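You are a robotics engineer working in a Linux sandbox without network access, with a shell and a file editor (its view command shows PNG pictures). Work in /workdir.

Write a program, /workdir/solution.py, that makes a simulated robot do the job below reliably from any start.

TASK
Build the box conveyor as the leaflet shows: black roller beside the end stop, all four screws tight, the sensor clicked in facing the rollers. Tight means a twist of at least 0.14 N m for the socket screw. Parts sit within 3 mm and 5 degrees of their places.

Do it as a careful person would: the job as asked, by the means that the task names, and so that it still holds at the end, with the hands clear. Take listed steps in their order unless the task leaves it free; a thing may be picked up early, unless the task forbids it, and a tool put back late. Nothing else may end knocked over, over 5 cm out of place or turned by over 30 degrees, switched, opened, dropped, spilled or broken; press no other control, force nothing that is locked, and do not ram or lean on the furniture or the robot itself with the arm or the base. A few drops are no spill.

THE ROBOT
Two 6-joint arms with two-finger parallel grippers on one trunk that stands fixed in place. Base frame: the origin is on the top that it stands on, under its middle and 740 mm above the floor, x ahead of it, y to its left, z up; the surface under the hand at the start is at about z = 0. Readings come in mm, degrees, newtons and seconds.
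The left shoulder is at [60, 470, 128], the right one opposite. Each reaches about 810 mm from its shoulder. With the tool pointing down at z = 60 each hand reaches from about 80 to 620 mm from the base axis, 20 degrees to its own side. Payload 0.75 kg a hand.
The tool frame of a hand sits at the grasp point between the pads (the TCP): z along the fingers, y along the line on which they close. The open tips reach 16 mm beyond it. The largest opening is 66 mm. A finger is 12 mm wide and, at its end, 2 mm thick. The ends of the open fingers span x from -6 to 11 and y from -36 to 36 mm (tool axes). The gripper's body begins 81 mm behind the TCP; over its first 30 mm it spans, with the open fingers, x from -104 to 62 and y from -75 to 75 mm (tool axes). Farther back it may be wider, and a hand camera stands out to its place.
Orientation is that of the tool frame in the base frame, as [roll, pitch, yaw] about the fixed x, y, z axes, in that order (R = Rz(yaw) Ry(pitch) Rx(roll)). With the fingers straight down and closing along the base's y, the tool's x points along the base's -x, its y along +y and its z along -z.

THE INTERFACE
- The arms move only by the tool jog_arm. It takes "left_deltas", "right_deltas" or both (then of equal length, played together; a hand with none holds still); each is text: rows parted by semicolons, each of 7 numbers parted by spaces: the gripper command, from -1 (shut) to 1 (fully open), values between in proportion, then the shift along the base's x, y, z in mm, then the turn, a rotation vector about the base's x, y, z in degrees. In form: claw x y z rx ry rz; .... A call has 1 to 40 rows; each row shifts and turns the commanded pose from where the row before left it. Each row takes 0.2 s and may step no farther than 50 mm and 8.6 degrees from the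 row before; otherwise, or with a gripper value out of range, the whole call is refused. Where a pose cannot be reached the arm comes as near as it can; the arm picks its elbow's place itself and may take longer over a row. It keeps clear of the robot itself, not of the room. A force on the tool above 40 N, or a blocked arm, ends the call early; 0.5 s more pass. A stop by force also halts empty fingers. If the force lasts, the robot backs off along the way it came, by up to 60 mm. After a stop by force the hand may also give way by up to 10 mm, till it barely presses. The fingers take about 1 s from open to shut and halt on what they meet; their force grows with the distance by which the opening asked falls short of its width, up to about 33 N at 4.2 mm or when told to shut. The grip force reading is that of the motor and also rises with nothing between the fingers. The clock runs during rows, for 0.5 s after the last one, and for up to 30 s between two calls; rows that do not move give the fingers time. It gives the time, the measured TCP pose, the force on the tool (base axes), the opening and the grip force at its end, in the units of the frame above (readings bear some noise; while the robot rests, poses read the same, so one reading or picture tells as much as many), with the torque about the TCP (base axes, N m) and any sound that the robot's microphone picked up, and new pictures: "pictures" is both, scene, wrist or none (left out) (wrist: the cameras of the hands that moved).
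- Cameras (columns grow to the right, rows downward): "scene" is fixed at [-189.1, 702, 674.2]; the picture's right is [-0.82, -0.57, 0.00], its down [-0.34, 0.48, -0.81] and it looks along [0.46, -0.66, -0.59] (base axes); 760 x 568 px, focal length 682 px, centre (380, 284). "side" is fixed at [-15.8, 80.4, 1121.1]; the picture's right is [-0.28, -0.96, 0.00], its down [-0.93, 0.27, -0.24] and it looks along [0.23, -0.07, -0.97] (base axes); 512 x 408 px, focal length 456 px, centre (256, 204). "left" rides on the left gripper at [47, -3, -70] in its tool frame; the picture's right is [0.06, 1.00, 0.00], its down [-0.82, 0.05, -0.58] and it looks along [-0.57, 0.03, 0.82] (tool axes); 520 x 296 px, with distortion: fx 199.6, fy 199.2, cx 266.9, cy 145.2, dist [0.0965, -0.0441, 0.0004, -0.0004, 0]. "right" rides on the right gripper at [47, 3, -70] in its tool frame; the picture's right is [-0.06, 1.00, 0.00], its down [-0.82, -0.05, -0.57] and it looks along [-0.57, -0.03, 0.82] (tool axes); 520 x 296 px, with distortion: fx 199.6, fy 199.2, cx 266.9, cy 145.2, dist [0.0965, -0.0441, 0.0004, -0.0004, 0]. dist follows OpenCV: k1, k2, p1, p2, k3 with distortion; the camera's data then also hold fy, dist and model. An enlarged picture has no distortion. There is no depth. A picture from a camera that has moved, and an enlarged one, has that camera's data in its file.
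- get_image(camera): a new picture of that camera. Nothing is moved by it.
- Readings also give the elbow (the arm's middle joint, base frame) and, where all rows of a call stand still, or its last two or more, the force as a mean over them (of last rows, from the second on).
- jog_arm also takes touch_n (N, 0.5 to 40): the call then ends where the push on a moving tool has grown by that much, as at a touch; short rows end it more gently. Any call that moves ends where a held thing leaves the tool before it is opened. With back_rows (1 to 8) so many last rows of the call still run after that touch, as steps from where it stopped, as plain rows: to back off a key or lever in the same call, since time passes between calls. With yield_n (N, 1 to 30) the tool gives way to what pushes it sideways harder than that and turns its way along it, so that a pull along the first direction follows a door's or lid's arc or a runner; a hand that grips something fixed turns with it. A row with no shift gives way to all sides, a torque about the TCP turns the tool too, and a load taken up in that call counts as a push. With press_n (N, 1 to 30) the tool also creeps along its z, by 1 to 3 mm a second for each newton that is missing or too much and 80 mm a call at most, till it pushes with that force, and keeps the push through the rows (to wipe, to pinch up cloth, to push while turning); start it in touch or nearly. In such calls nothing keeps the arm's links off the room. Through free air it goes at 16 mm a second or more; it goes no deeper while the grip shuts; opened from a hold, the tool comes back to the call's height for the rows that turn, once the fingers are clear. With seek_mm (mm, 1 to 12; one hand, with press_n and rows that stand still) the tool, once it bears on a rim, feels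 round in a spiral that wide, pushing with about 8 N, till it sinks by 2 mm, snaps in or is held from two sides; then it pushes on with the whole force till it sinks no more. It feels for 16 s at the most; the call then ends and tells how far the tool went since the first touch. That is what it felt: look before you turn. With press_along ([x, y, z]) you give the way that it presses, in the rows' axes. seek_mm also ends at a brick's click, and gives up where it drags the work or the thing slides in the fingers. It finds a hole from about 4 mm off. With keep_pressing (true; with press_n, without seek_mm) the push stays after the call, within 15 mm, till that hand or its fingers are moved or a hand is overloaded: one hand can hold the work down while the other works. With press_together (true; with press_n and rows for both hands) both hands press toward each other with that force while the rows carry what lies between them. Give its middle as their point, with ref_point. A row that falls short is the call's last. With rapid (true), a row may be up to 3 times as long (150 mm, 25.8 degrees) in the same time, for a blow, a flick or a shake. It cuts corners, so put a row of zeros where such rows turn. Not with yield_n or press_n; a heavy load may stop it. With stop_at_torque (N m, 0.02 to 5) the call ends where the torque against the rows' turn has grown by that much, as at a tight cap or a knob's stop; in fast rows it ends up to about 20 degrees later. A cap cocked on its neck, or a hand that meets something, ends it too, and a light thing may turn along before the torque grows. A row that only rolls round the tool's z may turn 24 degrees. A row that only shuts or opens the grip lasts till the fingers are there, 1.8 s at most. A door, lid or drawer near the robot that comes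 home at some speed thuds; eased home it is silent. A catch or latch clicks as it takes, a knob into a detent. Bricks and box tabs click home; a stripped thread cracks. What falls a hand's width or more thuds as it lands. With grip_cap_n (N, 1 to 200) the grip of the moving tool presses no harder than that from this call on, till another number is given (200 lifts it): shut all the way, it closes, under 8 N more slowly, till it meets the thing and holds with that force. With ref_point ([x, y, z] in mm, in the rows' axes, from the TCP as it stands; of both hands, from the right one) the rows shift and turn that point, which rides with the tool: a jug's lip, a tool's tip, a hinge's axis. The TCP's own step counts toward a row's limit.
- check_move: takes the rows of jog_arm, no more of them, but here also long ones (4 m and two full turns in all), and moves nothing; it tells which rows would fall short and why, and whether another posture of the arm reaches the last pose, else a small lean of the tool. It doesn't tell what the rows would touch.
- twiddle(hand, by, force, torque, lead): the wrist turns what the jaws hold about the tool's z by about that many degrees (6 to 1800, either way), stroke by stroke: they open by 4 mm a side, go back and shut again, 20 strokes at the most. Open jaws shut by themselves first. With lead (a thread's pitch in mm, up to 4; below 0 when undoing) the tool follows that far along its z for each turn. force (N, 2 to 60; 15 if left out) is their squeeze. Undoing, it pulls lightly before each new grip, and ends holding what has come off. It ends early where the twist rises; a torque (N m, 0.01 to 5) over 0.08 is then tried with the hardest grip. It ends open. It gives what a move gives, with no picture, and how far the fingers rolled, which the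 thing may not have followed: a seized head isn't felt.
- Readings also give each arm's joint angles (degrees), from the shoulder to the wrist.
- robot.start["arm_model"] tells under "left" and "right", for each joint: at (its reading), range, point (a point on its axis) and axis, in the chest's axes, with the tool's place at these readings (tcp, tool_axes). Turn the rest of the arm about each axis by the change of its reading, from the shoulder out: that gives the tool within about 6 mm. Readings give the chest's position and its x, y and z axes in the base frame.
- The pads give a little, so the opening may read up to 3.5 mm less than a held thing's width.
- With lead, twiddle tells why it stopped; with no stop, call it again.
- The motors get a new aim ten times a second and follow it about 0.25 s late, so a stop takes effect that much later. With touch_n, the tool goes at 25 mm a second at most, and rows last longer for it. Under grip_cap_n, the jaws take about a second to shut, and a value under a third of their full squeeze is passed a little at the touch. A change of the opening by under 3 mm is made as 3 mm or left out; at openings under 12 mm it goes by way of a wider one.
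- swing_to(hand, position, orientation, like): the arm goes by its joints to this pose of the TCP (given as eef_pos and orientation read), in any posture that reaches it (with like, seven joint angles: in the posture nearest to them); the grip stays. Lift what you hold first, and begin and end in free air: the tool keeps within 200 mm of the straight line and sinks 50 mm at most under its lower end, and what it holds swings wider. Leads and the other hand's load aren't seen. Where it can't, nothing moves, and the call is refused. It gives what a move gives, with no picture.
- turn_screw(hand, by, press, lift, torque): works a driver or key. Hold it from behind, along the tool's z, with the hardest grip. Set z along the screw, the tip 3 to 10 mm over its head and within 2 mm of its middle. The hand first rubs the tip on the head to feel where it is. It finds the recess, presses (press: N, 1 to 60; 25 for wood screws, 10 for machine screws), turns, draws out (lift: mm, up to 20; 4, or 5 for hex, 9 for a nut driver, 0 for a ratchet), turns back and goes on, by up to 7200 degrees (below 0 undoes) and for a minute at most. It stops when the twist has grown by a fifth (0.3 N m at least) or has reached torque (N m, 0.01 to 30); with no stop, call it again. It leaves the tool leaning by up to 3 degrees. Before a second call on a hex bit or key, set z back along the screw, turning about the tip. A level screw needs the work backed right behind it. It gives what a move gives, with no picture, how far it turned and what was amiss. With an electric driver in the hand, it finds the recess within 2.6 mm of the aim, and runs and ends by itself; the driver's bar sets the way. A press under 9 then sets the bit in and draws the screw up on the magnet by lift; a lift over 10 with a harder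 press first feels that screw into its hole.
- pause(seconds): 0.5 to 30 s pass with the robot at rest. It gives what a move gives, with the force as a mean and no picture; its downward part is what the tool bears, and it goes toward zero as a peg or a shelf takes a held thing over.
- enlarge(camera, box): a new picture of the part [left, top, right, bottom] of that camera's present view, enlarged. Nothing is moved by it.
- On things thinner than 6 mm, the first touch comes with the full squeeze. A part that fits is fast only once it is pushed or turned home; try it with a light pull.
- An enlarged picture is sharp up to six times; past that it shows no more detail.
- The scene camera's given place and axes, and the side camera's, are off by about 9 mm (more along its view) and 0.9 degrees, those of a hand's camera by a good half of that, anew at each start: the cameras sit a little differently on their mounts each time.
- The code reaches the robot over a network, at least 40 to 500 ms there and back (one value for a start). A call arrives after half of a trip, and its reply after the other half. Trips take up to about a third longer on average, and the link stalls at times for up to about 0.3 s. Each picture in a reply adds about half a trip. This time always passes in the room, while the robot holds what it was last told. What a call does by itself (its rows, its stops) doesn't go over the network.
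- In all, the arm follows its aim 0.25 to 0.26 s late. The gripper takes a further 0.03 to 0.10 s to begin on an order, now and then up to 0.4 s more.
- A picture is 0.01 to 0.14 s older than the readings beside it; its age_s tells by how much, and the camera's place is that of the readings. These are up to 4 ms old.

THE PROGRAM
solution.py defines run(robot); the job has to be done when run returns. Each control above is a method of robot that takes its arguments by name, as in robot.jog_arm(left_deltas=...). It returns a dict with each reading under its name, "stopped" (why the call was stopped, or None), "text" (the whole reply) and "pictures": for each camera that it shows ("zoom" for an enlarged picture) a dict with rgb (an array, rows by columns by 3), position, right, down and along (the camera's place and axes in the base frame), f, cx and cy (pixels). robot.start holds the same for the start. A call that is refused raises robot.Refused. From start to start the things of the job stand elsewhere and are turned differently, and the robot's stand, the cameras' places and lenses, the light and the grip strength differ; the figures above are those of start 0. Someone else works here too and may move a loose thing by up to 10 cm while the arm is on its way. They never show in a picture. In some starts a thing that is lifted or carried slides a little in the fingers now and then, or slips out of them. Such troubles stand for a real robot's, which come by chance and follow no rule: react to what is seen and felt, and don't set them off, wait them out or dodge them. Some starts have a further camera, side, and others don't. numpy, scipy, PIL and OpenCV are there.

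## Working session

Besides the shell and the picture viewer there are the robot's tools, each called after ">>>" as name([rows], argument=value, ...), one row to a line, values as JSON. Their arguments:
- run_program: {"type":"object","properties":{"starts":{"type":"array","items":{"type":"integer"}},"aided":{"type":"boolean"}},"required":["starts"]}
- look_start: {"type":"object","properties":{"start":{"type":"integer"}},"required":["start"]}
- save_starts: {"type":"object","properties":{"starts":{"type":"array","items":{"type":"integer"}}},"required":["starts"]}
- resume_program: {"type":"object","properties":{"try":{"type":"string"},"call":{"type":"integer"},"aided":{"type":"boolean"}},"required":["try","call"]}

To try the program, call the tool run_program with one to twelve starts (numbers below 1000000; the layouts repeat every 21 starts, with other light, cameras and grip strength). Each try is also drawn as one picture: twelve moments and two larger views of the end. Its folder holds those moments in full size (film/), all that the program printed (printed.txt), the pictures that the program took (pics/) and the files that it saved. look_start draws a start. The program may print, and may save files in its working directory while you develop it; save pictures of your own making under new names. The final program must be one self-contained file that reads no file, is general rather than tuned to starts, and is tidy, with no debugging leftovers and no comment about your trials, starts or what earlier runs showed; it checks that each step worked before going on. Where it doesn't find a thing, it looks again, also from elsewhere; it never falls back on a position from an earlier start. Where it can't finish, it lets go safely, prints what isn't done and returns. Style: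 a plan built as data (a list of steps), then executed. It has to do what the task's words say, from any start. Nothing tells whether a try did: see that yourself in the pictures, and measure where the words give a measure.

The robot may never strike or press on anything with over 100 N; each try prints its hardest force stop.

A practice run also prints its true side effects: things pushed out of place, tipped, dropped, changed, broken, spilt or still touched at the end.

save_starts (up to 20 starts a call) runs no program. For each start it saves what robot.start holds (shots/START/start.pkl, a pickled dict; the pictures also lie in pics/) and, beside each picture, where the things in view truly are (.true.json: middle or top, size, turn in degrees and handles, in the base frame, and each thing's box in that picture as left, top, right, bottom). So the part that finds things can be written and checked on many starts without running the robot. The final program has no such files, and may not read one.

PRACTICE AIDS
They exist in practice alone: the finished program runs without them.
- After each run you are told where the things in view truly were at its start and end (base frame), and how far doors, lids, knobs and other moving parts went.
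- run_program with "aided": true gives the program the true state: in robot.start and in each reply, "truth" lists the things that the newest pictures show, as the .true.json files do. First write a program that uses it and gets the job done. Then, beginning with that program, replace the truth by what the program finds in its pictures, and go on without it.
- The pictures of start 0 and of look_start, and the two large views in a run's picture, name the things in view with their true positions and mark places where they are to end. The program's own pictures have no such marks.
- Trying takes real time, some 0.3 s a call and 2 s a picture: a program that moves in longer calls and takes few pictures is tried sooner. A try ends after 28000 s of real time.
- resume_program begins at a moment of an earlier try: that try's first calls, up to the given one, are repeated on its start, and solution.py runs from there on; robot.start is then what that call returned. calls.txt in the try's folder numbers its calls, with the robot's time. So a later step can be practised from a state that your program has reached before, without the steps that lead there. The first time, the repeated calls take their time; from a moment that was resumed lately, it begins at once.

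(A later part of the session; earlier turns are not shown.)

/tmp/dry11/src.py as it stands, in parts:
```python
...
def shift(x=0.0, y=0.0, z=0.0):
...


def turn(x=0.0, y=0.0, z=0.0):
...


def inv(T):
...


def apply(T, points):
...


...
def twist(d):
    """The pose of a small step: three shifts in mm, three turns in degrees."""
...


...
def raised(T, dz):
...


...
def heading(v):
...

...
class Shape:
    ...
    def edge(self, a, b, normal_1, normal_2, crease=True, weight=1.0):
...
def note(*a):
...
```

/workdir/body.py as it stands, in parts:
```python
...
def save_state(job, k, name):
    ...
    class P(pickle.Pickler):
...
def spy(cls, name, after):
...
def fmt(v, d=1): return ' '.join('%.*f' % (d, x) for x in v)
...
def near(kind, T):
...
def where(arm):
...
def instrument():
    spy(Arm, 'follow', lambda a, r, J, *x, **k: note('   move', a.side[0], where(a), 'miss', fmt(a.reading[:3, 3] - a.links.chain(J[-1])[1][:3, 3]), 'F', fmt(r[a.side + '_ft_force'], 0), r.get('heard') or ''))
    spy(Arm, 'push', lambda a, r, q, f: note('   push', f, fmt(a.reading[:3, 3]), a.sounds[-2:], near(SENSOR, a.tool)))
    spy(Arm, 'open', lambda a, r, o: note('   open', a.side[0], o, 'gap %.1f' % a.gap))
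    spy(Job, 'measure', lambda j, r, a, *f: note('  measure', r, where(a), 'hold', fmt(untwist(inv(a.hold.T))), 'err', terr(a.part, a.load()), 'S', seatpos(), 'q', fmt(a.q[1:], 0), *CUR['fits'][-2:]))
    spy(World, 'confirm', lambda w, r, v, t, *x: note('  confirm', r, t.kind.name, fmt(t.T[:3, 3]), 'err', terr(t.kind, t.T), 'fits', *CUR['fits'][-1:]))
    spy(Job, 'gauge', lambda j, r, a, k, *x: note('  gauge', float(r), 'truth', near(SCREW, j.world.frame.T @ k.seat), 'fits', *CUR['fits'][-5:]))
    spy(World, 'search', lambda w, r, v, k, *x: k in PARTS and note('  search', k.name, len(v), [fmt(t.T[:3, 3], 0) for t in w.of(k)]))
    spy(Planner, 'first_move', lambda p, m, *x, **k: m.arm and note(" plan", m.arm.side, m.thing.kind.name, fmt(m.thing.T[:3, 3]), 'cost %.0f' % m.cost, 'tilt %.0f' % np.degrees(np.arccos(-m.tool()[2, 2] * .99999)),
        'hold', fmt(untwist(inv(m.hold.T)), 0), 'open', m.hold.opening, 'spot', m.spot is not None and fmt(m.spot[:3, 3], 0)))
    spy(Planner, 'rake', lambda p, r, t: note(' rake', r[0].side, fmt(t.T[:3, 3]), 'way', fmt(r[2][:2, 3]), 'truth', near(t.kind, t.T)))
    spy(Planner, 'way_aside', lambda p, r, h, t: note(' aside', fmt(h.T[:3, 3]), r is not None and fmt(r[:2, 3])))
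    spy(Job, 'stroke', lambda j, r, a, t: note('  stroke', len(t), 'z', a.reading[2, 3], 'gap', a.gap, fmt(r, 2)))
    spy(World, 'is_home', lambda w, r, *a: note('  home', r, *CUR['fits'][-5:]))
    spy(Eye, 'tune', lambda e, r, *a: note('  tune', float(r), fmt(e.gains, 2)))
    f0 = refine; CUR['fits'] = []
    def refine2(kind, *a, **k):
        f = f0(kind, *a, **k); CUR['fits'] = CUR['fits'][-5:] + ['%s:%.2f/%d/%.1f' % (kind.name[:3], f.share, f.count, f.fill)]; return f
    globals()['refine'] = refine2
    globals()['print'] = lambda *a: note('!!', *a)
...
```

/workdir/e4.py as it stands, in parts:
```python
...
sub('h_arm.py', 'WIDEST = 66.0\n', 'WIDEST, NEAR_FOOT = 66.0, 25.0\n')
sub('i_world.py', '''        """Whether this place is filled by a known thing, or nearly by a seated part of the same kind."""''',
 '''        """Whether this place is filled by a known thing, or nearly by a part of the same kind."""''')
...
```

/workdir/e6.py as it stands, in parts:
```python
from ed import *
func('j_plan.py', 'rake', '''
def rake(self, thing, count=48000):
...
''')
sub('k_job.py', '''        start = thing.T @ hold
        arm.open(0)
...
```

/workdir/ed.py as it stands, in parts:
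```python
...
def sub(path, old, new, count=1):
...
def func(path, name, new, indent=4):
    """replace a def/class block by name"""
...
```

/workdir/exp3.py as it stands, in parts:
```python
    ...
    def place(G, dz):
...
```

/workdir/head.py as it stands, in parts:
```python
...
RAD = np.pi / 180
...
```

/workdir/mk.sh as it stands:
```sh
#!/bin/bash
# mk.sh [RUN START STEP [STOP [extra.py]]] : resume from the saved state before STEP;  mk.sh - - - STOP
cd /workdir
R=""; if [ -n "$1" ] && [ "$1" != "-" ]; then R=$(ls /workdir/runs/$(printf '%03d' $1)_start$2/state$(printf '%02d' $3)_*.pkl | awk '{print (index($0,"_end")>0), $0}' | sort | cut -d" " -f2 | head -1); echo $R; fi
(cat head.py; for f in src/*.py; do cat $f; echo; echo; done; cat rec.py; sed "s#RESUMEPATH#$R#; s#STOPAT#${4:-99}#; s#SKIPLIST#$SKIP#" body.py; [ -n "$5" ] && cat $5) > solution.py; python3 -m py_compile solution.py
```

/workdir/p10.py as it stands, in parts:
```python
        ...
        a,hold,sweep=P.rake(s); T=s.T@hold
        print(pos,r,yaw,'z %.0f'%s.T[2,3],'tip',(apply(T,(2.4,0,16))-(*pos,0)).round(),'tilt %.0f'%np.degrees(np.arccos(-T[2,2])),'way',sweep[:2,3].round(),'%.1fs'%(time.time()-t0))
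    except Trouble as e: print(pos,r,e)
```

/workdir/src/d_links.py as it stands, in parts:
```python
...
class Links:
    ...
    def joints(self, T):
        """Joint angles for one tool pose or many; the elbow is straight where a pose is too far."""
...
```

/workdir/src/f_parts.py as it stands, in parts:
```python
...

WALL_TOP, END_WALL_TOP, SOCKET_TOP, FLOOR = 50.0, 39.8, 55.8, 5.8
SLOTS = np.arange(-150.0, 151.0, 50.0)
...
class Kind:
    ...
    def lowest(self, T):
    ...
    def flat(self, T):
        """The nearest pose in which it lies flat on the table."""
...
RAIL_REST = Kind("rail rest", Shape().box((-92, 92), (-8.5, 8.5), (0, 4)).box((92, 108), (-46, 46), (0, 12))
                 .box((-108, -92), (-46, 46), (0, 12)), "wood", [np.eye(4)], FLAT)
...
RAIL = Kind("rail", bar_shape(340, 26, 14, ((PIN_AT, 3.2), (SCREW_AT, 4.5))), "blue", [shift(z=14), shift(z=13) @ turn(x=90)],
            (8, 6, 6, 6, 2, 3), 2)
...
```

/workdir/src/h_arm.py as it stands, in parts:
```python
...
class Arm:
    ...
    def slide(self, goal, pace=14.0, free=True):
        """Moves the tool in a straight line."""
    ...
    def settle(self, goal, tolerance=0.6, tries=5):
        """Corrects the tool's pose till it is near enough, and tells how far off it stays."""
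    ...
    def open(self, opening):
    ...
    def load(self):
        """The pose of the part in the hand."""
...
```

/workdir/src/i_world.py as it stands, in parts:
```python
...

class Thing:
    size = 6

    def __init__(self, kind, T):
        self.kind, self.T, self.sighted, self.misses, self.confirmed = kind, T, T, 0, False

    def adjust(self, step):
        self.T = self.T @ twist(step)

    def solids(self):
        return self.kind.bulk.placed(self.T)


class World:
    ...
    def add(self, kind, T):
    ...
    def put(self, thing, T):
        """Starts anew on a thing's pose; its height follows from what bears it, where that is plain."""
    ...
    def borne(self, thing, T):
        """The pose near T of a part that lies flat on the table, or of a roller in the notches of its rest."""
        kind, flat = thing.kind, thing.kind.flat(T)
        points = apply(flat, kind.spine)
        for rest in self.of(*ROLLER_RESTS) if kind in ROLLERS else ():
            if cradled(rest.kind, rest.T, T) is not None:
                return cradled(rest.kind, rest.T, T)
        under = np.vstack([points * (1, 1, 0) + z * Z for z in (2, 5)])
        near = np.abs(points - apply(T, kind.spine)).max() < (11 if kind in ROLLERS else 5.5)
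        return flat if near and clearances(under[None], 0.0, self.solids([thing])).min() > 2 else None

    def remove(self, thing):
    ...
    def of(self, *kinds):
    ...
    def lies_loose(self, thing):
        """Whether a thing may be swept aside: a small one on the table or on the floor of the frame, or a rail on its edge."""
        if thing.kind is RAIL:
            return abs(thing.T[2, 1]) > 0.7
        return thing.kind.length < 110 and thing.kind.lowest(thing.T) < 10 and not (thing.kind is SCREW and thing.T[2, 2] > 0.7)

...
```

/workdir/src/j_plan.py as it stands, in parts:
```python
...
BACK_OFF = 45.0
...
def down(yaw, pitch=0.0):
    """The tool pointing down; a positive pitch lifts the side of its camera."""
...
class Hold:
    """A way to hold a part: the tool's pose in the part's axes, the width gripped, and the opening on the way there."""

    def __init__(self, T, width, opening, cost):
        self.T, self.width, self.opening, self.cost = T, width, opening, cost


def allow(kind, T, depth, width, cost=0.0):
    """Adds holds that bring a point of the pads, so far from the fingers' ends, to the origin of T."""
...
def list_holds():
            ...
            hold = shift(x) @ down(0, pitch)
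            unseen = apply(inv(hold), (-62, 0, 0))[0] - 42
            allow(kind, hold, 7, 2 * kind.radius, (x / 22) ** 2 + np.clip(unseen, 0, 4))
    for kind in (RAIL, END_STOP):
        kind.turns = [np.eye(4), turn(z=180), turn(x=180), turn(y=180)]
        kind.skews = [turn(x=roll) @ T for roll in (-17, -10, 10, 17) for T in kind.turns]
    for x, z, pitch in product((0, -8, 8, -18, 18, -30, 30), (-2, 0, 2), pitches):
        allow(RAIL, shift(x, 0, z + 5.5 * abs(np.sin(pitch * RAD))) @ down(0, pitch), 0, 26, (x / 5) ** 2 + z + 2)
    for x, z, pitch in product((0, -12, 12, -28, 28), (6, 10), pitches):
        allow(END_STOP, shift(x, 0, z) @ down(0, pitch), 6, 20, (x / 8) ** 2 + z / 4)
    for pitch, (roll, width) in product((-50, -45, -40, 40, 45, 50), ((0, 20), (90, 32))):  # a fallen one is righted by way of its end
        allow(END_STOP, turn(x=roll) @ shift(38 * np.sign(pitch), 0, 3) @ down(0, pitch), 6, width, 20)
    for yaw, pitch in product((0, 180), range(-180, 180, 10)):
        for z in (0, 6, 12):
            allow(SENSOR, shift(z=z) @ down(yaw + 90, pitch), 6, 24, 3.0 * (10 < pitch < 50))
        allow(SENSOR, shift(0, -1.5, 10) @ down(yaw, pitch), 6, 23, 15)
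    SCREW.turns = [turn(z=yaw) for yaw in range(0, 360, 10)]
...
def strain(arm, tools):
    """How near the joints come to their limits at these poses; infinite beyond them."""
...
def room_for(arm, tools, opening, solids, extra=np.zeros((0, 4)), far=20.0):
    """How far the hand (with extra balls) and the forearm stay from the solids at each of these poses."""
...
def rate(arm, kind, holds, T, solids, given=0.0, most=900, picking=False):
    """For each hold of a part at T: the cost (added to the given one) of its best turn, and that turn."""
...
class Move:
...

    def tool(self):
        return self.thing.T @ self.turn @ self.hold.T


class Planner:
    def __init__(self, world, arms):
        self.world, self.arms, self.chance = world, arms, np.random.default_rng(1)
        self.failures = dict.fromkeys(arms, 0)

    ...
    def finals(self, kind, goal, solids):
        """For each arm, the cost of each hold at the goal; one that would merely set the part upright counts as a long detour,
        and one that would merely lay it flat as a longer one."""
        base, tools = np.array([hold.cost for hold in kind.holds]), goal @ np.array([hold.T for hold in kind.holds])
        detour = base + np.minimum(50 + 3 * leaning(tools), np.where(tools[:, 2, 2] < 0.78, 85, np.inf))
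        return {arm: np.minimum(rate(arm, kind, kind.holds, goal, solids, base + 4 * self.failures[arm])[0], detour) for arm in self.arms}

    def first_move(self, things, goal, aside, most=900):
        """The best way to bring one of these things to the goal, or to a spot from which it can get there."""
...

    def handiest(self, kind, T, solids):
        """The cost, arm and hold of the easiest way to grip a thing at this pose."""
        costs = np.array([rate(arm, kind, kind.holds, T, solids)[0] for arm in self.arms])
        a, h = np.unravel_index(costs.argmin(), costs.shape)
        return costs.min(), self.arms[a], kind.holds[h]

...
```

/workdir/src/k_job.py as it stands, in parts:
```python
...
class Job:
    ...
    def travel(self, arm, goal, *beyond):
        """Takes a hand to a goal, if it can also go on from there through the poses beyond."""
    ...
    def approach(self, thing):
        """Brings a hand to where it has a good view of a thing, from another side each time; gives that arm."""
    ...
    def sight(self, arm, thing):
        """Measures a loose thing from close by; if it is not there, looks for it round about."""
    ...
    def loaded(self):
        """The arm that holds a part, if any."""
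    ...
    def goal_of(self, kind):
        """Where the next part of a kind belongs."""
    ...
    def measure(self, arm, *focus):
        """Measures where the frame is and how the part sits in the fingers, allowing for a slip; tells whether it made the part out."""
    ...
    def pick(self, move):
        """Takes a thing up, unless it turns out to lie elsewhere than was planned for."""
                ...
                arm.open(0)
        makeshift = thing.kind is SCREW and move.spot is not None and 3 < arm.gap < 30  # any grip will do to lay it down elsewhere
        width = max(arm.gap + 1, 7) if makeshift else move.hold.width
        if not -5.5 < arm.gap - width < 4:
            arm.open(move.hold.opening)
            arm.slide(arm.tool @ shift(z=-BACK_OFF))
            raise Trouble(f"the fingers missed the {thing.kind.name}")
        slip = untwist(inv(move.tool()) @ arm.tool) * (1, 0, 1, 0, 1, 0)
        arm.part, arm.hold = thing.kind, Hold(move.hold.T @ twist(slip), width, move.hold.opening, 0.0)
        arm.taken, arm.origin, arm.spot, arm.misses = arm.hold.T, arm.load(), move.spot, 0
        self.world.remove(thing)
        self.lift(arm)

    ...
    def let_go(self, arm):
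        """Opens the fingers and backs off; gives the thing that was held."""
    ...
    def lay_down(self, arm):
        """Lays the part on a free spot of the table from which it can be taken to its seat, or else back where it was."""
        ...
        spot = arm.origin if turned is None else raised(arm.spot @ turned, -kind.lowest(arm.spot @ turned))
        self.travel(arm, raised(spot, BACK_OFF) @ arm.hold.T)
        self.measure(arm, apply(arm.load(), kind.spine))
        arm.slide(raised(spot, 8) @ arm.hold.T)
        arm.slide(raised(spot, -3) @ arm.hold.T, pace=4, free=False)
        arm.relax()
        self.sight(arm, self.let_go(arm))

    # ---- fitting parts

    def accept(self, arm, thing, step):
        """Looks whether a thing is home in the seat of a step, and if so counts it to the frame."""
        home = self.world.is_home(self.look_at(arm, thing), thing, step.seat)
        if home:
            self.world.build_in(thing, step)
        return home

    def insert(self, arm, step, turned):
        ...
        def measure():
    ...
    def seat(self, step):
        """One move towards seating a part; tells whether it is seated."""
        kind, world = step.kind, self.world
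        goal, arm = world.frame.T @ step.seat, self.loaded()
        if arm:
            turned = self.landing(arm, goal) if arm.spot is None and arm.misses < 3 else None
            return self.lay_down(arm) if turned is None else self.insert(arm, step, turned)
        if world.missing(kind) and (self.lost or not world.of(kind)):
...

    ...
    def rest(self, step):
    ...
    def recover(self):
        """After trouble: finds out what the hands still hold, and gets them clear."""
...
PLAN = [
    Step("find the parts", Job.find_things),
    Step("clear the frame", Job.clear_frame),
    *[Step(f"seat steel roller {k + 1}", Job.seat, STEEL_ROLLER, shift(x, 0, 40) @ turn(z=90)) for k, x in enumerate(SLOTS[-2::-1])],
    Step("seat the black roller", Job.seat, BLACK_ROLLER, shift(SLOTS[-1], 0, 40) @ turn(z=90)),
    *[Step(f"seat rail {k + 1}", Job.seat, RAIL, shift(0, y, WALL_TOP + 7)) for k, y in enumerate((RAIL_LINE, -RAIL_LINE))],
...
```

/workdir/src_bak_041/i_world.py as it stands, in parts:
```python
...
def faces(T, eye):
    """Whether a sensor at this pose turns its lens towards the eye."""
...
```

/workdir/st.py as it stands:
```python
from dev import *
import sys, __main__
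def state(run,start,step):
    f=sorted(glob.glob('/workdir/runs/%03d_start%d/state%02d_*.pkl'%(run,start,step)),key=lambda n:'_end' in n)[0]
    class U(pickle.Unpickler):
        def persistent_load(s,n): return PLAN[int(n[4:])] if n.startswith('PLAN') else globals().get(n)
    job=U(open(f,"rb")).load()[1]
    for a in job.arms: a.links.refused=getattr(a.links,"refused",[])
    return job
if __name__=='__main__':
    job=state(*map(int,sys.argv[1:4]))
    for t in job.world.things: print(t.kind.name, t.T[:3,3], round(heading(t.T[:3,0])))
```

```bash
cd /workdir && cat > e7.py <<'E'
from ed import *
sub('f_parts.py','WALL_TOP, END_WALL_TOP, SOCKET_TOP, FLOOR = 50.0, 39.8, 55.8, 5.8','WALL_TOP, END_WALL_TOP, SOCKET_TOP, ROLLER_TOP, FLOOR = 50.0, 39.8, 55.8, 53.9, 5.8')
sub('i_world.py','''class Thing:
''','''def bridges(place, top, T):
    """Whether a rail near T lies flat across two bearers of this height, which stand 100 mm to either side of that place."""
    points = apply(inv(place) @ T, RAIL.spine)
    x, y, z = points[np.abs(np.abs(points[:, 0]) - 100) < 10].T
    level = abs(T[2, 2]) > 0.9 and np.abs(z - top - 7).max(initial=0) < 9
    return level and min(x, default=0) < 0 < max(x, default=0) and abs(y.mean()) < 44 and np.abs(y).max() < 56


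class Thing:
''')
sub('i_world.py','''        """The pose near T of a part that lies flat on the table, or of a roller in the notches of its rest."""''',
 '''        """The pose near T of a part that lies flat on the table, of a roller in its rest, or of a rail on its rest or on the rollers."""''')
sub('i_world.py','''        under = np.vstack([points * (1, 1, 0)''','''        for bearer in self.of(RAIL_REST) + [self.frame] if kind is RAIL else ():
            top = ROLLER_TOP if bearer is self.frame else 12
            if bridges(bearer.T, top, T):
                return raised(flat, top)
        under = np.vstack([points * (1, 1, 0)''')
sub('j_plan.py','''    for x, z, pitch in product((0, -12, 12, -28, 28), (6, 10), pitches):''','''    for x, z, pitch in product((0, -12, 12, -30, 30), (0, 3), pitches[1:-1]):  # for one that stands on its edge
        allow(RAIL, turn(x=90) @ shift(x, 0, z + 5.5 * abs(np.sin(pitch * RAD))) @ down(0, pitch), 0, 14, (x / 8) ** 2 + z + abs(pitch) / 6)
    for x, z, pitch in product((0, -12, 12, -28, 28), (6, 10), pitches):''')
sub('j_plan.py','''    def tool(self):
        return self.thing.T @ self.turn @ self.hold.T
''','''    def tool(self):
        return self.thing.T @ self.turn @ self.hold.T


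def edgewise(kind, hold):
    """Whether this is a rail that is held by its broad faces."""
    return kind is RAIL and hold.width < 20
''')
sub('j_plan.py','''        return {arm: np.minimum(rate(arm, kind, kind.holds, goal''','''        detour = np.where([edgewise(kind, hold) for hold in kind.holds], base + 15, detour)
        return {arm: np.minimum(rate(arm, kind, kind.holds, goal''')
sub('j_plan.py','''        and one that would merely lay it flat as a longer one."""''','''        one that would merely lay it flat as a longer one, and tipping a rail over as a short one."""''')
sub('j_plan.py','''    def handiest(self''','''    def tipping_spot(self, arm):
        """The best pose on the rollers from which a rail that is held edgewise falls flat, and the pose in which it then lies."""
        frame, solids, options = self.world.frame.T, self.world.solids(), []
        for lean, side, y, turned in product((48, 54), (1, -1), (0, 20, -20), RAIL.turns):
            leant = turn(x=side * lean) @ turned
            spot = frame @ shift(0, y, ROLLER_TOP + 1 - RAIL.lowest(leant)) @ leant
            tool = spot @ arm.hold.T
            tools = np.array([tool, tool @ shift(z=-BACK_OFF), raised(tool, BACK_OFF)])
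            room = room_for(arm, tools, arm.hold.opening, solids, far=8.0).min() if tool[2, 2] < 0 else 0
            cost = strain(arm, tools).max() + 14 / max(room, 0.01) + lean / 2 + abs(y) / 10
            options.append((cost, spot, frame @ shift(0, y + 10 * side, ROLLER_TOP + 7)))
        return min(options, key=lambda option: option[0])[1:]

    def handiest(self''')
sub('k_job.py','''    # ---- fitting parts
''','''    def tip_over(self, arm):
        """Leans a rail that was taken up on its edge on the rollers, and lets it fall flat there."""
        self.measure(arm, apply(arm.load(), RAIL.spine))
        spot, fallen = self.planner.tipping_spot(arm)
        self.travel(arm, raised(spot, BACK_OFF) @ arm.hold.T)
        self.measure(arm, apply(arm.load(), RAIL.spine))
        arm.slide(raised(spot, 8) @ arm.hold.T)
        arm.slide(spot @ arm.hold.T, pace=4, free=False)
        rail = self.let_go(arm)
        self.world.put(rail, fallen)
        self.sight(self.approach(rail), rail)

    # ---- fitting parts
''')
sub('k_job.py','''        if arm:
            turned = self.landing''','''        if arm and edgewise(arm.part, arm.hold):
            return self.tip_over(arm)
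        if arm:
            turned = self.landing''')
E
PYTHONPATH=$PYTHONPATH:. python3 e7.py && cat > p11.py <<'E'
from st import *
job=state(55,153,10); w=job.world; P=job.planner
rail=w.of(RAIL)[0]; print(rail.T[:3,3], w.borne(rail,rail.T)[:3,3], w.frame.T[:3,3], heading(w.frame.T[:3,0]))
goal=job.goal_of(RAIL)
for pos,yaw,roll in (((503,-45,13),84,90),((495,-45,14),84,45),((495,-45,14),84,-45),((495,-45,14),84,60),((385,-30,13),84,90),((110,-20,13),90,90),((56,-14,13),90,90)):
    rail.T=shift(*pos)@turn(z=yaw)@turn(x=roll)
    t0=time.time(); m=P.first_move([rail],goal,False)
    if not m.arm: print(pos,roll,'none %.1fs'%(time.time()-t0)); continue
    T=m.tool(); print(pos,roll,m.arm.side,'cost %.0f'%m.cost,'w',m.hold.width,m.hold.opening,'tilt %.0f'%np.degrees(np.arccos(-T[2,2])),'tip',apply(T,(2,0,16)).round(),'spot',m.spot is not None and m.spot[:3,3].round(),'%.1fs'%(time.time()-t0))
    if edgewise(RAIL,m.hold):
        w.things.remove(rail)
        for a in job.arms:
            a.hold=m.hold; spot,fallen=P.tipping_spot(a); T=spot@a.hold.T
            print('   ',a.side,'spot',spot[:3,3].round(),'fallen',fallen[:3,3].round(),'tool z',T[:3,2],'q',a.links.joints(T).round(),'strain %.1f'%strain(a,T),'room',room_for(a,T[None],a.hold.opening,w.solids()))
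        w.things.append(rail)
E
python3 p11.py
```

```text
[474.95 -38.05  18.74] [474.95 -38.05  19.15] [258.62 -66.66  -0.11] -89.8205160704107
(503, -45, 13) 90 right cost 21 w 14 29 tilt 24 tip [503. -45.  15.] spot False 0.1s
    left spot [259. -67.  69.] fallen [249. -67.  61.] tool z [ 0.61 -0.4  -0.68] q [-82.  39.  81.  58.  40. 158.] strain 0.3 room [4.92]
    right spot [259. -67.  69.] fallen [249. -67.  61.] tool z [ 0.61 -0.4  -0.68] q [ 82.  47.  67. -41.  91.  10.] strain 0.0 room [4.92]
(495, -45, 14) 45 none 0.2s
(495, -45, 14) -45 right cost 16 w 26 41 tilt 30 tip [494. -45.  15.] spot False 0.1s
(495, -45, 14) 60 right cost 23 w 14 29 tilt 30 tip [495. -45.  14.] spot False 0.1s
    left spot [259. -67.  69.] fallen [249. -67.  61.] tool z [ 0.67  0.   -0.74] q [-84.  55.  49.  43.  76.  -6.] strain 0.2 room [4.26]
    right spot [259. -67.  69.] fallen [249. -67.  61.] tool z [ 0.67  0.   -0.74] q [ 82.  31.  92. -49.  62.  18.] strain 0.0 room [4.26]
(385, -30, 13) 90 right cost 16 w 14 29 tilt 0 tip [385. -30.  13.] spot False 0.1s
    left spot [259. -67.  69.] fallen [249. -67.  61.] tool z [ 0.67  0.   -0.74] q [-84.  55.  49.  43.  76.  -6.] strain 0.2 room [4.26]
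    right spot [259. -67.  69.] fallen [249. -67.  61.] tool z [ 0.67  0.   -0.74] q [ 82.  31.  92. -49.  62.  18.] strain 0.0 room [4.26]
(110, -20, 13) 90 left cost 17 w 14 29 tilt 0 tip [110. -20.  13.] spot False 0.1s
    left spot [259. -67.  69.] fallen [249. -67.  61.] tool z [ 0.67  0.   -0.74] q [-84.  55.  49.  43.  76.  -6.] strain 0.2 room [4.26]
    right spot [259. -67.  69.] fallen [249. -67.  61.] tool z [ 0.67  0.   -0.74] q [ 82.  31.  92. -49.  62.  18.] strain 0.0 room [4.26]
(56, -14, 13) 90 none 0.2s
```

```bash
cd /workdir && cat > e8.py <<'E'
from ed import *
sub('j_plan.py','''    """A way to hold a part: the tool's pose in the part's axes, the width gripped, and the opening on the way there."""

    def __init__(self, T, width, opening, cost):
        self.T, self.width, self.opening, self.cost = T, width, opening, cost
''','''    """A way to hold a part: the tool's pose in the part's axes, the width gripped, the opening on the way there,
    and how far the shutting fingers roll the part."""

    def __init__(self, T, width, opening, cost, roll=0):
        self.T, self.width, self.opening, self.cost, self.roll = T, width, opening, cost, roll
''')
sub('j_plan.py','''    for x, z, pitch in product((0, -12, 12, -30, 30), (0, 3), pitches[1:-1]):  # for one that stands on its edge
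        allow(RAIL, turn(x=90) @ shift(x, 0, z + 5.5 * abs(np.sin(pitch * RAD))) @ down(0, pitch), 0, 14, (x / 8) ** 2 + z + abs(pitch) / 6)
''','''    for x, roll, pitch in product((0, -15, 15, -30, 30), (0, -22, 22, -45, 45), pitches[1:-1]):  # for one that leans or stands on its edge
        tips = turn(x=90 - roll) @ shift(x, 0, 5.5 * abs(np.sin(pitch * RAD)) - abs(roll) / 9) @ down(0, pitch)
        cost = (x / 8) ** 2 + abs(pitch) / 6 + abs(roll) / 6
        RAIL.holds += [Hold(tips @ shift(-2.0, 0, -16), 14, 14 + abs(roll) / 3 + spare, cost + (spare < 15) * 2, roll) for spare in (15, 8)]
''')
sub('k_job.py','''Hold(move.hold.T @ twist(slip), width''','''Hold(turn(x=move.hold.roll) @ move.hold.T @ twist(slip), width''')
sub('i_world.py','''            return abs(thing.T[2, 1]) > 0.7''','''            return abs(thing.T[2, 1]) > 0.45''')
sub('i_world.py','''or a rail on its edge."""''','''or a rail that is not flat."""''')
E
PYTHONPATH=$PYTHONPATH:. python3 e8.py && sed -i 's/a.hold=m.hold;/a.hold=Hold(turn(x=m.hold.roll)@m.hold.T,14,m.hold.opening,0);/; s/,.w.,m.hold.width/,"roll",m.hold.roll,"w",m.hold.width/; s/((495,-45,14),84,60)/((495,-45,14),84,60),((495,-45,14),84,35),((495,-45,14),84,25)/' p11.py && python3 p11.py
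```

```text
[474.95 -38.05  18.74] [474.95 -38.05  19.15] [258.62 -66.66  -0.11] -89.8205160704107
(503, -45, 13) 90 right cost 21 roll 0 w 14 29.0 tilt 24 tip [503. -45.  15.] spot False 0.1s
    left spot [259. -67.  69.] fallen [249. -67.  61.] tool z [ 0.61 -0.4  -0.68] q [-82.  39.  81.  58.  40. 158.] strain 0.3 room [4.92]
    right spot [259. -67.  69.] fallen [249. -67.  61.] tool z [ 0.61 -0.4  -0.68] q [ 82.  47.  67. -41.  91.  10.] strain 0.0 room [4.92]
(495, -45, 14) 45 right cost 25 roll -22 w 14 36.33333333333333 tilt 26 tip [496. -45.  13.] spot False 0.1s
    left spot [259. -67.  69.] fallen [249. -67.  61.] tool z [ 0.58 -0.21 -0.79] q [-81.  45.  65.  40.  57.  -6.] strain 0.0 room [2.63]
    right spot [259. -67.  69.] fallen [269. -67.  61.] tool z [-0.58  0.21 -0.79] q [ 48.  42.  70.  35.  85. -47.] strain 0.0 room [2.63]
(495, -45, 14) -45 right cost 16 roll 0 w 26 41 tilt 30 tip [494. -45.  15.] spot False 0.1s
(495, -45, 14) 60 right cost 23 roll 0 w 14 29.0 tilt 30 tip [495. -45.  14.] spot False 0.1s
    left spot [259. -67.  69.] fallen [249. -67.  61.] tool z [ 0.67  0.   -0.74] q [-84.  55.  49.  43.  76.  -6.] strain 0.2 room [4.26]
    right spot [259. -67.  69.] fallen [249. -67.  61.] tool z [ 0.67  0.   -0.74] q [ 82.  31.  92. -49.  62.  18.] strain 0.0 room [4.26]
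(495, -45, 14) 35 right cost 27 roll 45 w 14 44.0 tilt 16 tip [496. -45.  10.] spot False 0.1s
    left spot [259. -67.  69.] fallen [269. -67.  61.] tool z [0.65 0.21 0.73] q [-84. 110.   0. 133. 112. -19.] strain inf room [-40.47]
    right spot [259. -67.  69.] fallen [269. -67.  61.] tool z [-0.65  0.21 -0.73] q [ 47.  45.  69.  38.  89. 132.] strain 0.0 room [-3.5]
(495, -45, 14) 25 right cost 14 roll 0 w 26 41 tilt 37 tip [494. -53.  15.] spot False 0.1s
(385, -30, 13) 90 right cost 16 roll 0 w 14 29.0 tilt 0 tip [385. -30.  13.] spot False 0.1s
    left spot [259. -67.  69.] fallen [249. -67.  61.] tool z [ 0.67  0.   -0.74] q [-84.  55.  49.  43.  76.  -6.] strain 0.2 room [4.26]
    right spot [259. -67.  69.] fallen [249. -67.  61.] tool z [ 0.67  0.   -0.74] q [ 82.  31.  92. -49.  62.  18.] strain 0.0 room [4.26]
(110, -20, 13) 90 left cost 17 roll 0 w 14 29.0 tilt 0 tip [110. -20.  13.] spot False 0.1s
    left spot [259. -67.  69.] fallen [249. -67.  61.] tool z [ 0.67  0.   -0.74] q [-84.  55.  49.  43.  76.  -6.] strain 0.2 room [4.26]
    right spot [259. -67.  69.] fallen [249. -67.  61.] tool z [ 0.67  0.   -0.74] q [ 82.  31.  92. -49.  62.  18.] strain 0.0 room [4.26]
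(56, -14, 13) 90 right cost 49 roll -22 w 14 29.333333333333332 tilt 32 tip [ 56. -44.  13.] spot False 0.2s
    left spot [259. -67.  69.] fallen [249. -67.  61.] tool z [ 0.61 -0.4  -0.68] q [-81.  35.  88.  61.  38. -26.] strain 0.0 room [7.39]
    right spot [259. -67.  69.] fallen [249. -67.  61.] tool z [ 0.61  0.41 -0.68] q [ 77.  15. 119. -77.  31.  41.] strain 0.0 room [7.39]
```

```bash
cd /workdir && cat > e9.py <<'E'
from ed import *
func('j_plan.py','tipping_spot','''
def tipping_spot(self, arm):
    """The best pose on the rollers from which a rail that is held edgewise falls flat, and the pose in which it then lies."""
    frame, solids, options = self.world.frame.T, self.world.solids(), []
    for lean, side, y, turned in product((48, 54), (1, -1), (0, 20, -20), RAIL.turns):
        leant = turn(x=side * lean) @ turned
        spot = frame @ shift(0, y, ROLLER_TOP + 1 - RAIL.lowest(leant)) @ leant
        tool = spot @ arm.hold.T
        tools = np.array([tool, tool @ shift(z=-BACK_OFF), raised(tool, BACK_OFF)])
        if tool[2, 2] < 0:
            cost = strain(arm, tools).max() - 2 * room_for(arm, tools, arm.hold.opening, solids, far=8.0).min() + lean + abs(y) / 10
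            options.append((cost, spot, frame @ shift(0, y + 10 * side, ROLLER_TOP + 7)))
    return min(options, key=lambda option: option[0])[1:]
''')
sub('k_job.py','''        self.measure(arm, apply(arm.load(), RAIL.spine))
        spot, fallen''','''        arm.hold.opening = 22
        self.measure(arm, apply(arm.load(), RAIL.spine))
        spot, fallen''')
E
PYTHONPATH=$PYTHONPATH:. python3 e9.py && sed -i 's/,14,m.hold.opening,0)/,14,22,0)/' p11.py && python3 p11.py | cut -c1-170
cat > x24.py <<'E'
def sabotage(job, thing, edge):
    w = job.world; rest = w.of(RAIL_REST)[0]
    for _ in range(6):
        move = job.planner.first_move([thing], job.goal_of(RAIL), False)
        if not move.arm or move.spot is not None: return note('no sabotage')
        job.pick(move)
        if job.loaded(): break
    else: return
    arm = job.loaded(); T0 = arm.origin
    y = (inv(rest.T) @ T0)[1, 3]; sweep = shift(*rest.T[:3, 1] * np.sign(y) * (51 - abs(y)))
    tool = sweep @ T0 @ arm.hold.T
    arm.settle(raised(tool, 8), 1, 3); arm.slide(raised(tool, 1), pace=4)
    arm.part = None; arm.open(46)
    if edge:
        arm.slide(shift(*rest.T[:3, 1] * np.sign(y) * 3) @ raised(tool, -7), pace=4, free=False); arm.open(0); arm.open(41)
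    arm.slide(arm.tool @ shift(z=-BACK_OFF))
    w.add(RAIL, sweep @ T0).misses = 1
    note('sabotaged', edge, fmt((sweep @ T0)[:3, 3]))
_do = Job.do
def do(self, step):
    k = PLAN.index(step)
    if k == 9 and not getattr(self, 'sab', 0):
        self.sab = 1; w = self.world; edge = int(self.robot.t) % 2
        for thing in w.of(RAIL):
            if any(bridges(r.T, 12, thing.T) for r in w.of(RAIL_REST)):
                try: sabotage(self, thing, edge); edge = 1 - edge
                except Trouble as e: note('sabotage failed', e); self.recover()
        save_state(self, k, 'sab%02d_%d.pkl' % (k, self.robot.n)); self.robot.t0 = self.robot.t
    return _do(self, step)
Job.do = do
spy(Planner, 'tipping_spot', lambda p, r, a: note(' tip', fmt(r[0][:3, 3]), fmt(r[1][:3, 3]), 'toolz', fmt((r[0] @ a.hold.T)[:3, 2], 2)))
spy(World, 'confirm', lambda w, r, v, t, *x: t.kind is RAIL and note('     roll %.0f' % np.degrees(np.arccos(abs(t.T[2, 2]) * .99999)), 'true', near(RAIL, t.T)))
E
./mk.sh - - - 11 x24.py; python3 -c "print([(n,n%21) for n in (594,615,596,589,592,598,601,604)])"
```

```text
[474.95 -38.05  18.74] [474.95 -38.05  19.15] [258.62 -66.66  -0.11] -89.8205160704107
(503, -45, 13) 90 right cost 21 roll 0 w 14 29.0 tilt 24 tip [503. -45.  15.] spot False 0.1s
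    left spot [259. -67.  69.] fallen [249. -67.  61.] tool z [ 0.61 -0.4  -0.68] q [-82.  39.  81.  58.  40. 158.] strain 0.3 room [7.24]
    right spot [259. -67.  69.] fallen [249. -67.  61.] tool z [ 0.61 -0.4  -0.68] q [ 82.  47.  67. -41.  91.  10.] strain 0.0 room [7.24]
(495, -45, 14) 45 right cost 25 roll -22 w 14 36.33333333333333 tilt 26 tip [496. -45.  13.] spot False 0.1s
    left spot [259. -67.  69.] fallen [249. -67.  61.] tool z [ 0.66 -0.21 -0.73] q [-83.  46.  66.  48.  58. -12.] strain 0.0 room [5.56]
    right spot [259. -67.  69.] fallen [249. -67.  61.] tool z [ 0.65  0.21 -0.73] q [ 81.  24. 103. -57.  47.  25.] strain 0.0 room [5.56]
(495, -45, 14) -45 right cost 16 roll 0 w 26 41 tilt 30 tip [494. -45.  15.] spot False 0.1s
(495, -45, 14) 60 right cost 23 roll 0 w 14 29.0 tilt 30 tip [495. -45.  14.] spot False 0.1s
    left spot [259. -67.  69.] fallen [249. -67.  61.] tool z [ 0.67  0.   -0.74] q [-84.  55.  49.  43.  76.  -6.] strain 0.2 room [6.58]
    right spot [259. -67.  69.] fallen [249. -67.  61.] tool z [ 0.67  0.   -0.74] q [ 82.  31.  92. -49.  62.  18.] strain 0.0 room [6.58]
(495, -45, 14) 35 right cost 27 roll 45 w 14 44.0 tilt 16 tip [496. -45.  10.] spot False 0.1s
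    left spot [259. -67.  69.] fallen [269. -67.  61.] tool z [-0.65 -0.21 -0.73] q [ -55.   74.   14.  -42.  103. -156.] strain inf room [3.7]
    right spot [259. -67.  69.] fallen [249. -67.  61.] tool z [ 0.66 -0.21 -0.73] q [ 82.  39.  80. -44.  76.  14.] strain 0.0 room [3.7]
(495, -45, 14) 25 right cost 14 roll 0 w 26 41 tilt 37 tip [494. -53.  15.] spot False 0.1s
(385, -30, 13) 90 right cost 16 roll 0 w 14 29.0 tilt 0 tip [385. -30.  13.] spot False 0.2s
    left spot [259. -67.  69.] fallen [249. -67.  61.] tool z [ 0.67  0.   -0.74] q [-84.  55.  49.  43.  76.  -6.] strain 0.2 room [6.58]
    right spot [259. -67.  69.] fallen [249. -67.  61.] tool z [ 0.67  0.   -0.74] q [ 82.  31.  92. -49.  62.  18.] strain 0.0 room [6.58]
(110, -20, 13) 90 left cost 17 roll 0 w 14 29.0 tilt 0 tip [110. -20.  13.] spot False 0.1s
    left spot [259. -67.  69.] fallen [249. -67.  61.] tool z [ 0.67  0.   -0.74] q [-84.  55.  49.  43.  76.  -6.] strain 0.2 room [6.58]
    right spot [259. -67.  69.] fallen [249. -67.  61.] tool z [ 0.67  0.   -0.74] q [ 82.  31.  92. -49.  62.  18.] strain 0.0 room [6.58]
(56, -14, 13) 90 right cost 49 roll -22 w 14 29.333333333333332 tilt 32 tip [ 56. -44.  13.] spot False 0.2s
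    left spot [259. -67.  69.] fallen [249. -67.  61.] tool z [ 0.61 -0.4  -0.68] q [-81.  35.  88.  61.  38. -26.] strain 0.0 room [9.42]
    right spot [259. -67.  69.] fallen [269. -67.  61.] tool z [-0.61  0.4  -0.68] q [ 41.  37.  85.  46.  79. -58.] strain 0.0 room [9.42]
[(594, 6), (615, 6), (596, 8), (589, 1), (592, 4), (598, 10), (601, 13), (604, 16)]
```

```bash
cd /workdir && cat > e10.py <<'E'
from ed import *
func('j_plan.py','tipping_spot','''
def tipping_spot(self, arm):
    """The cost of the best pose on the rollers from which a rail held edgewise falls flat, that pose, and the one it falls to."""
    frame, solids, options = self.world.frame.T, self.world.solids(), []
    for lean, side, x, y, turned in product((48, 54), (1, -1), (0, -70), (0, 20, -20), RAIL.turns):
        leant = turn(x=side * lean) @ turned
        spot = frame @ shift(x, y, ROLLER_TOP + 1 - RAIL.lowest(leant)) @ leant
        tool = spot @ arm.hold.T
        if tool[2, 2] < 0:
            tools = np.array([tool, tool @ shift(z=-BACK_OFF), raised(tool, BACK_OFF)])
            cost = strain(arm, tools).max() - 2 * room_for(arm, tools, arm.hold.opening, solids, far=8.0).min() + lean + np.hypot(x, y) / 20
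            options.append((cost, spot, frame @ shift(x, y + 10 * side, ROLLER_TOP + 7)))
    return min(options, key=lambda option: option[0])
''')
sub('k_job.py','''        spot, fallen = self.planner.tipping_spot(arm)
''','''        cost, spot, fallen = self.planner.tipping_spot(arm)
        if not np.isfinite(cost):
            return self.lay_down(arm)
''')
E
PYTHONPATH=$PYTHONPATH:. python3 e10.py && sed -i 's/spot,fallen=P.tipping_spot/_,spot,fallen=P.tipping_spot/' p11.py && python3 p11.py | cut -c1-170 | grep -A2 " 35 "
sed -i "s/fmt(r\[0\]\[:3, 3\]), fmt(r\[1\]\[:3, 3\]), 'toolz', fmt((r\[0\] @/fmt(r[1][:3, 3]), fmt(r[2][:3, 3]), 'toolz', fmt((r[1] @/" x24.py; tail -2 x24.py; ./mk.sh - - - 11 x24.py
```

```text
(495, -45, 14) 35 right cost 27 roll 45 w 14 44.0 tilt 16 tip [496. -45.  10.] spot False 0.1s
    left spot [258.   3.  69.] fallen [248.   3.  61.] tool z [ 0.65  0.21 -0.73] q [-83.  50.  59.  43.  83.  -8.] strain 0.0 room [8.63]
    right spot [258.   3.  69.] fallen [248.   3.  61.] tool z [ 0.66 -0.21 -0.73] q [ 83.  51.  57. -43.  84.   8.] strain 0.0 room [9.52]
spy(Planner, 'tipping_spot', lambda p, r, a: note(' tip', fmt(r[1][:3, 3]), fmt(r[2][:3, 3]), 'toolz', fmt((r[1] @ a.hold.T)[:3, 2], 2)))
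spy(World, 'confirm', lambda w, r, v, t, *x: t.kind is RAIL and note('     roll %.0f' % np.degrees(np.arccos(abs(t.T[2, 2]) * .99999)), 'true', near(RAIL, t.T)))
```

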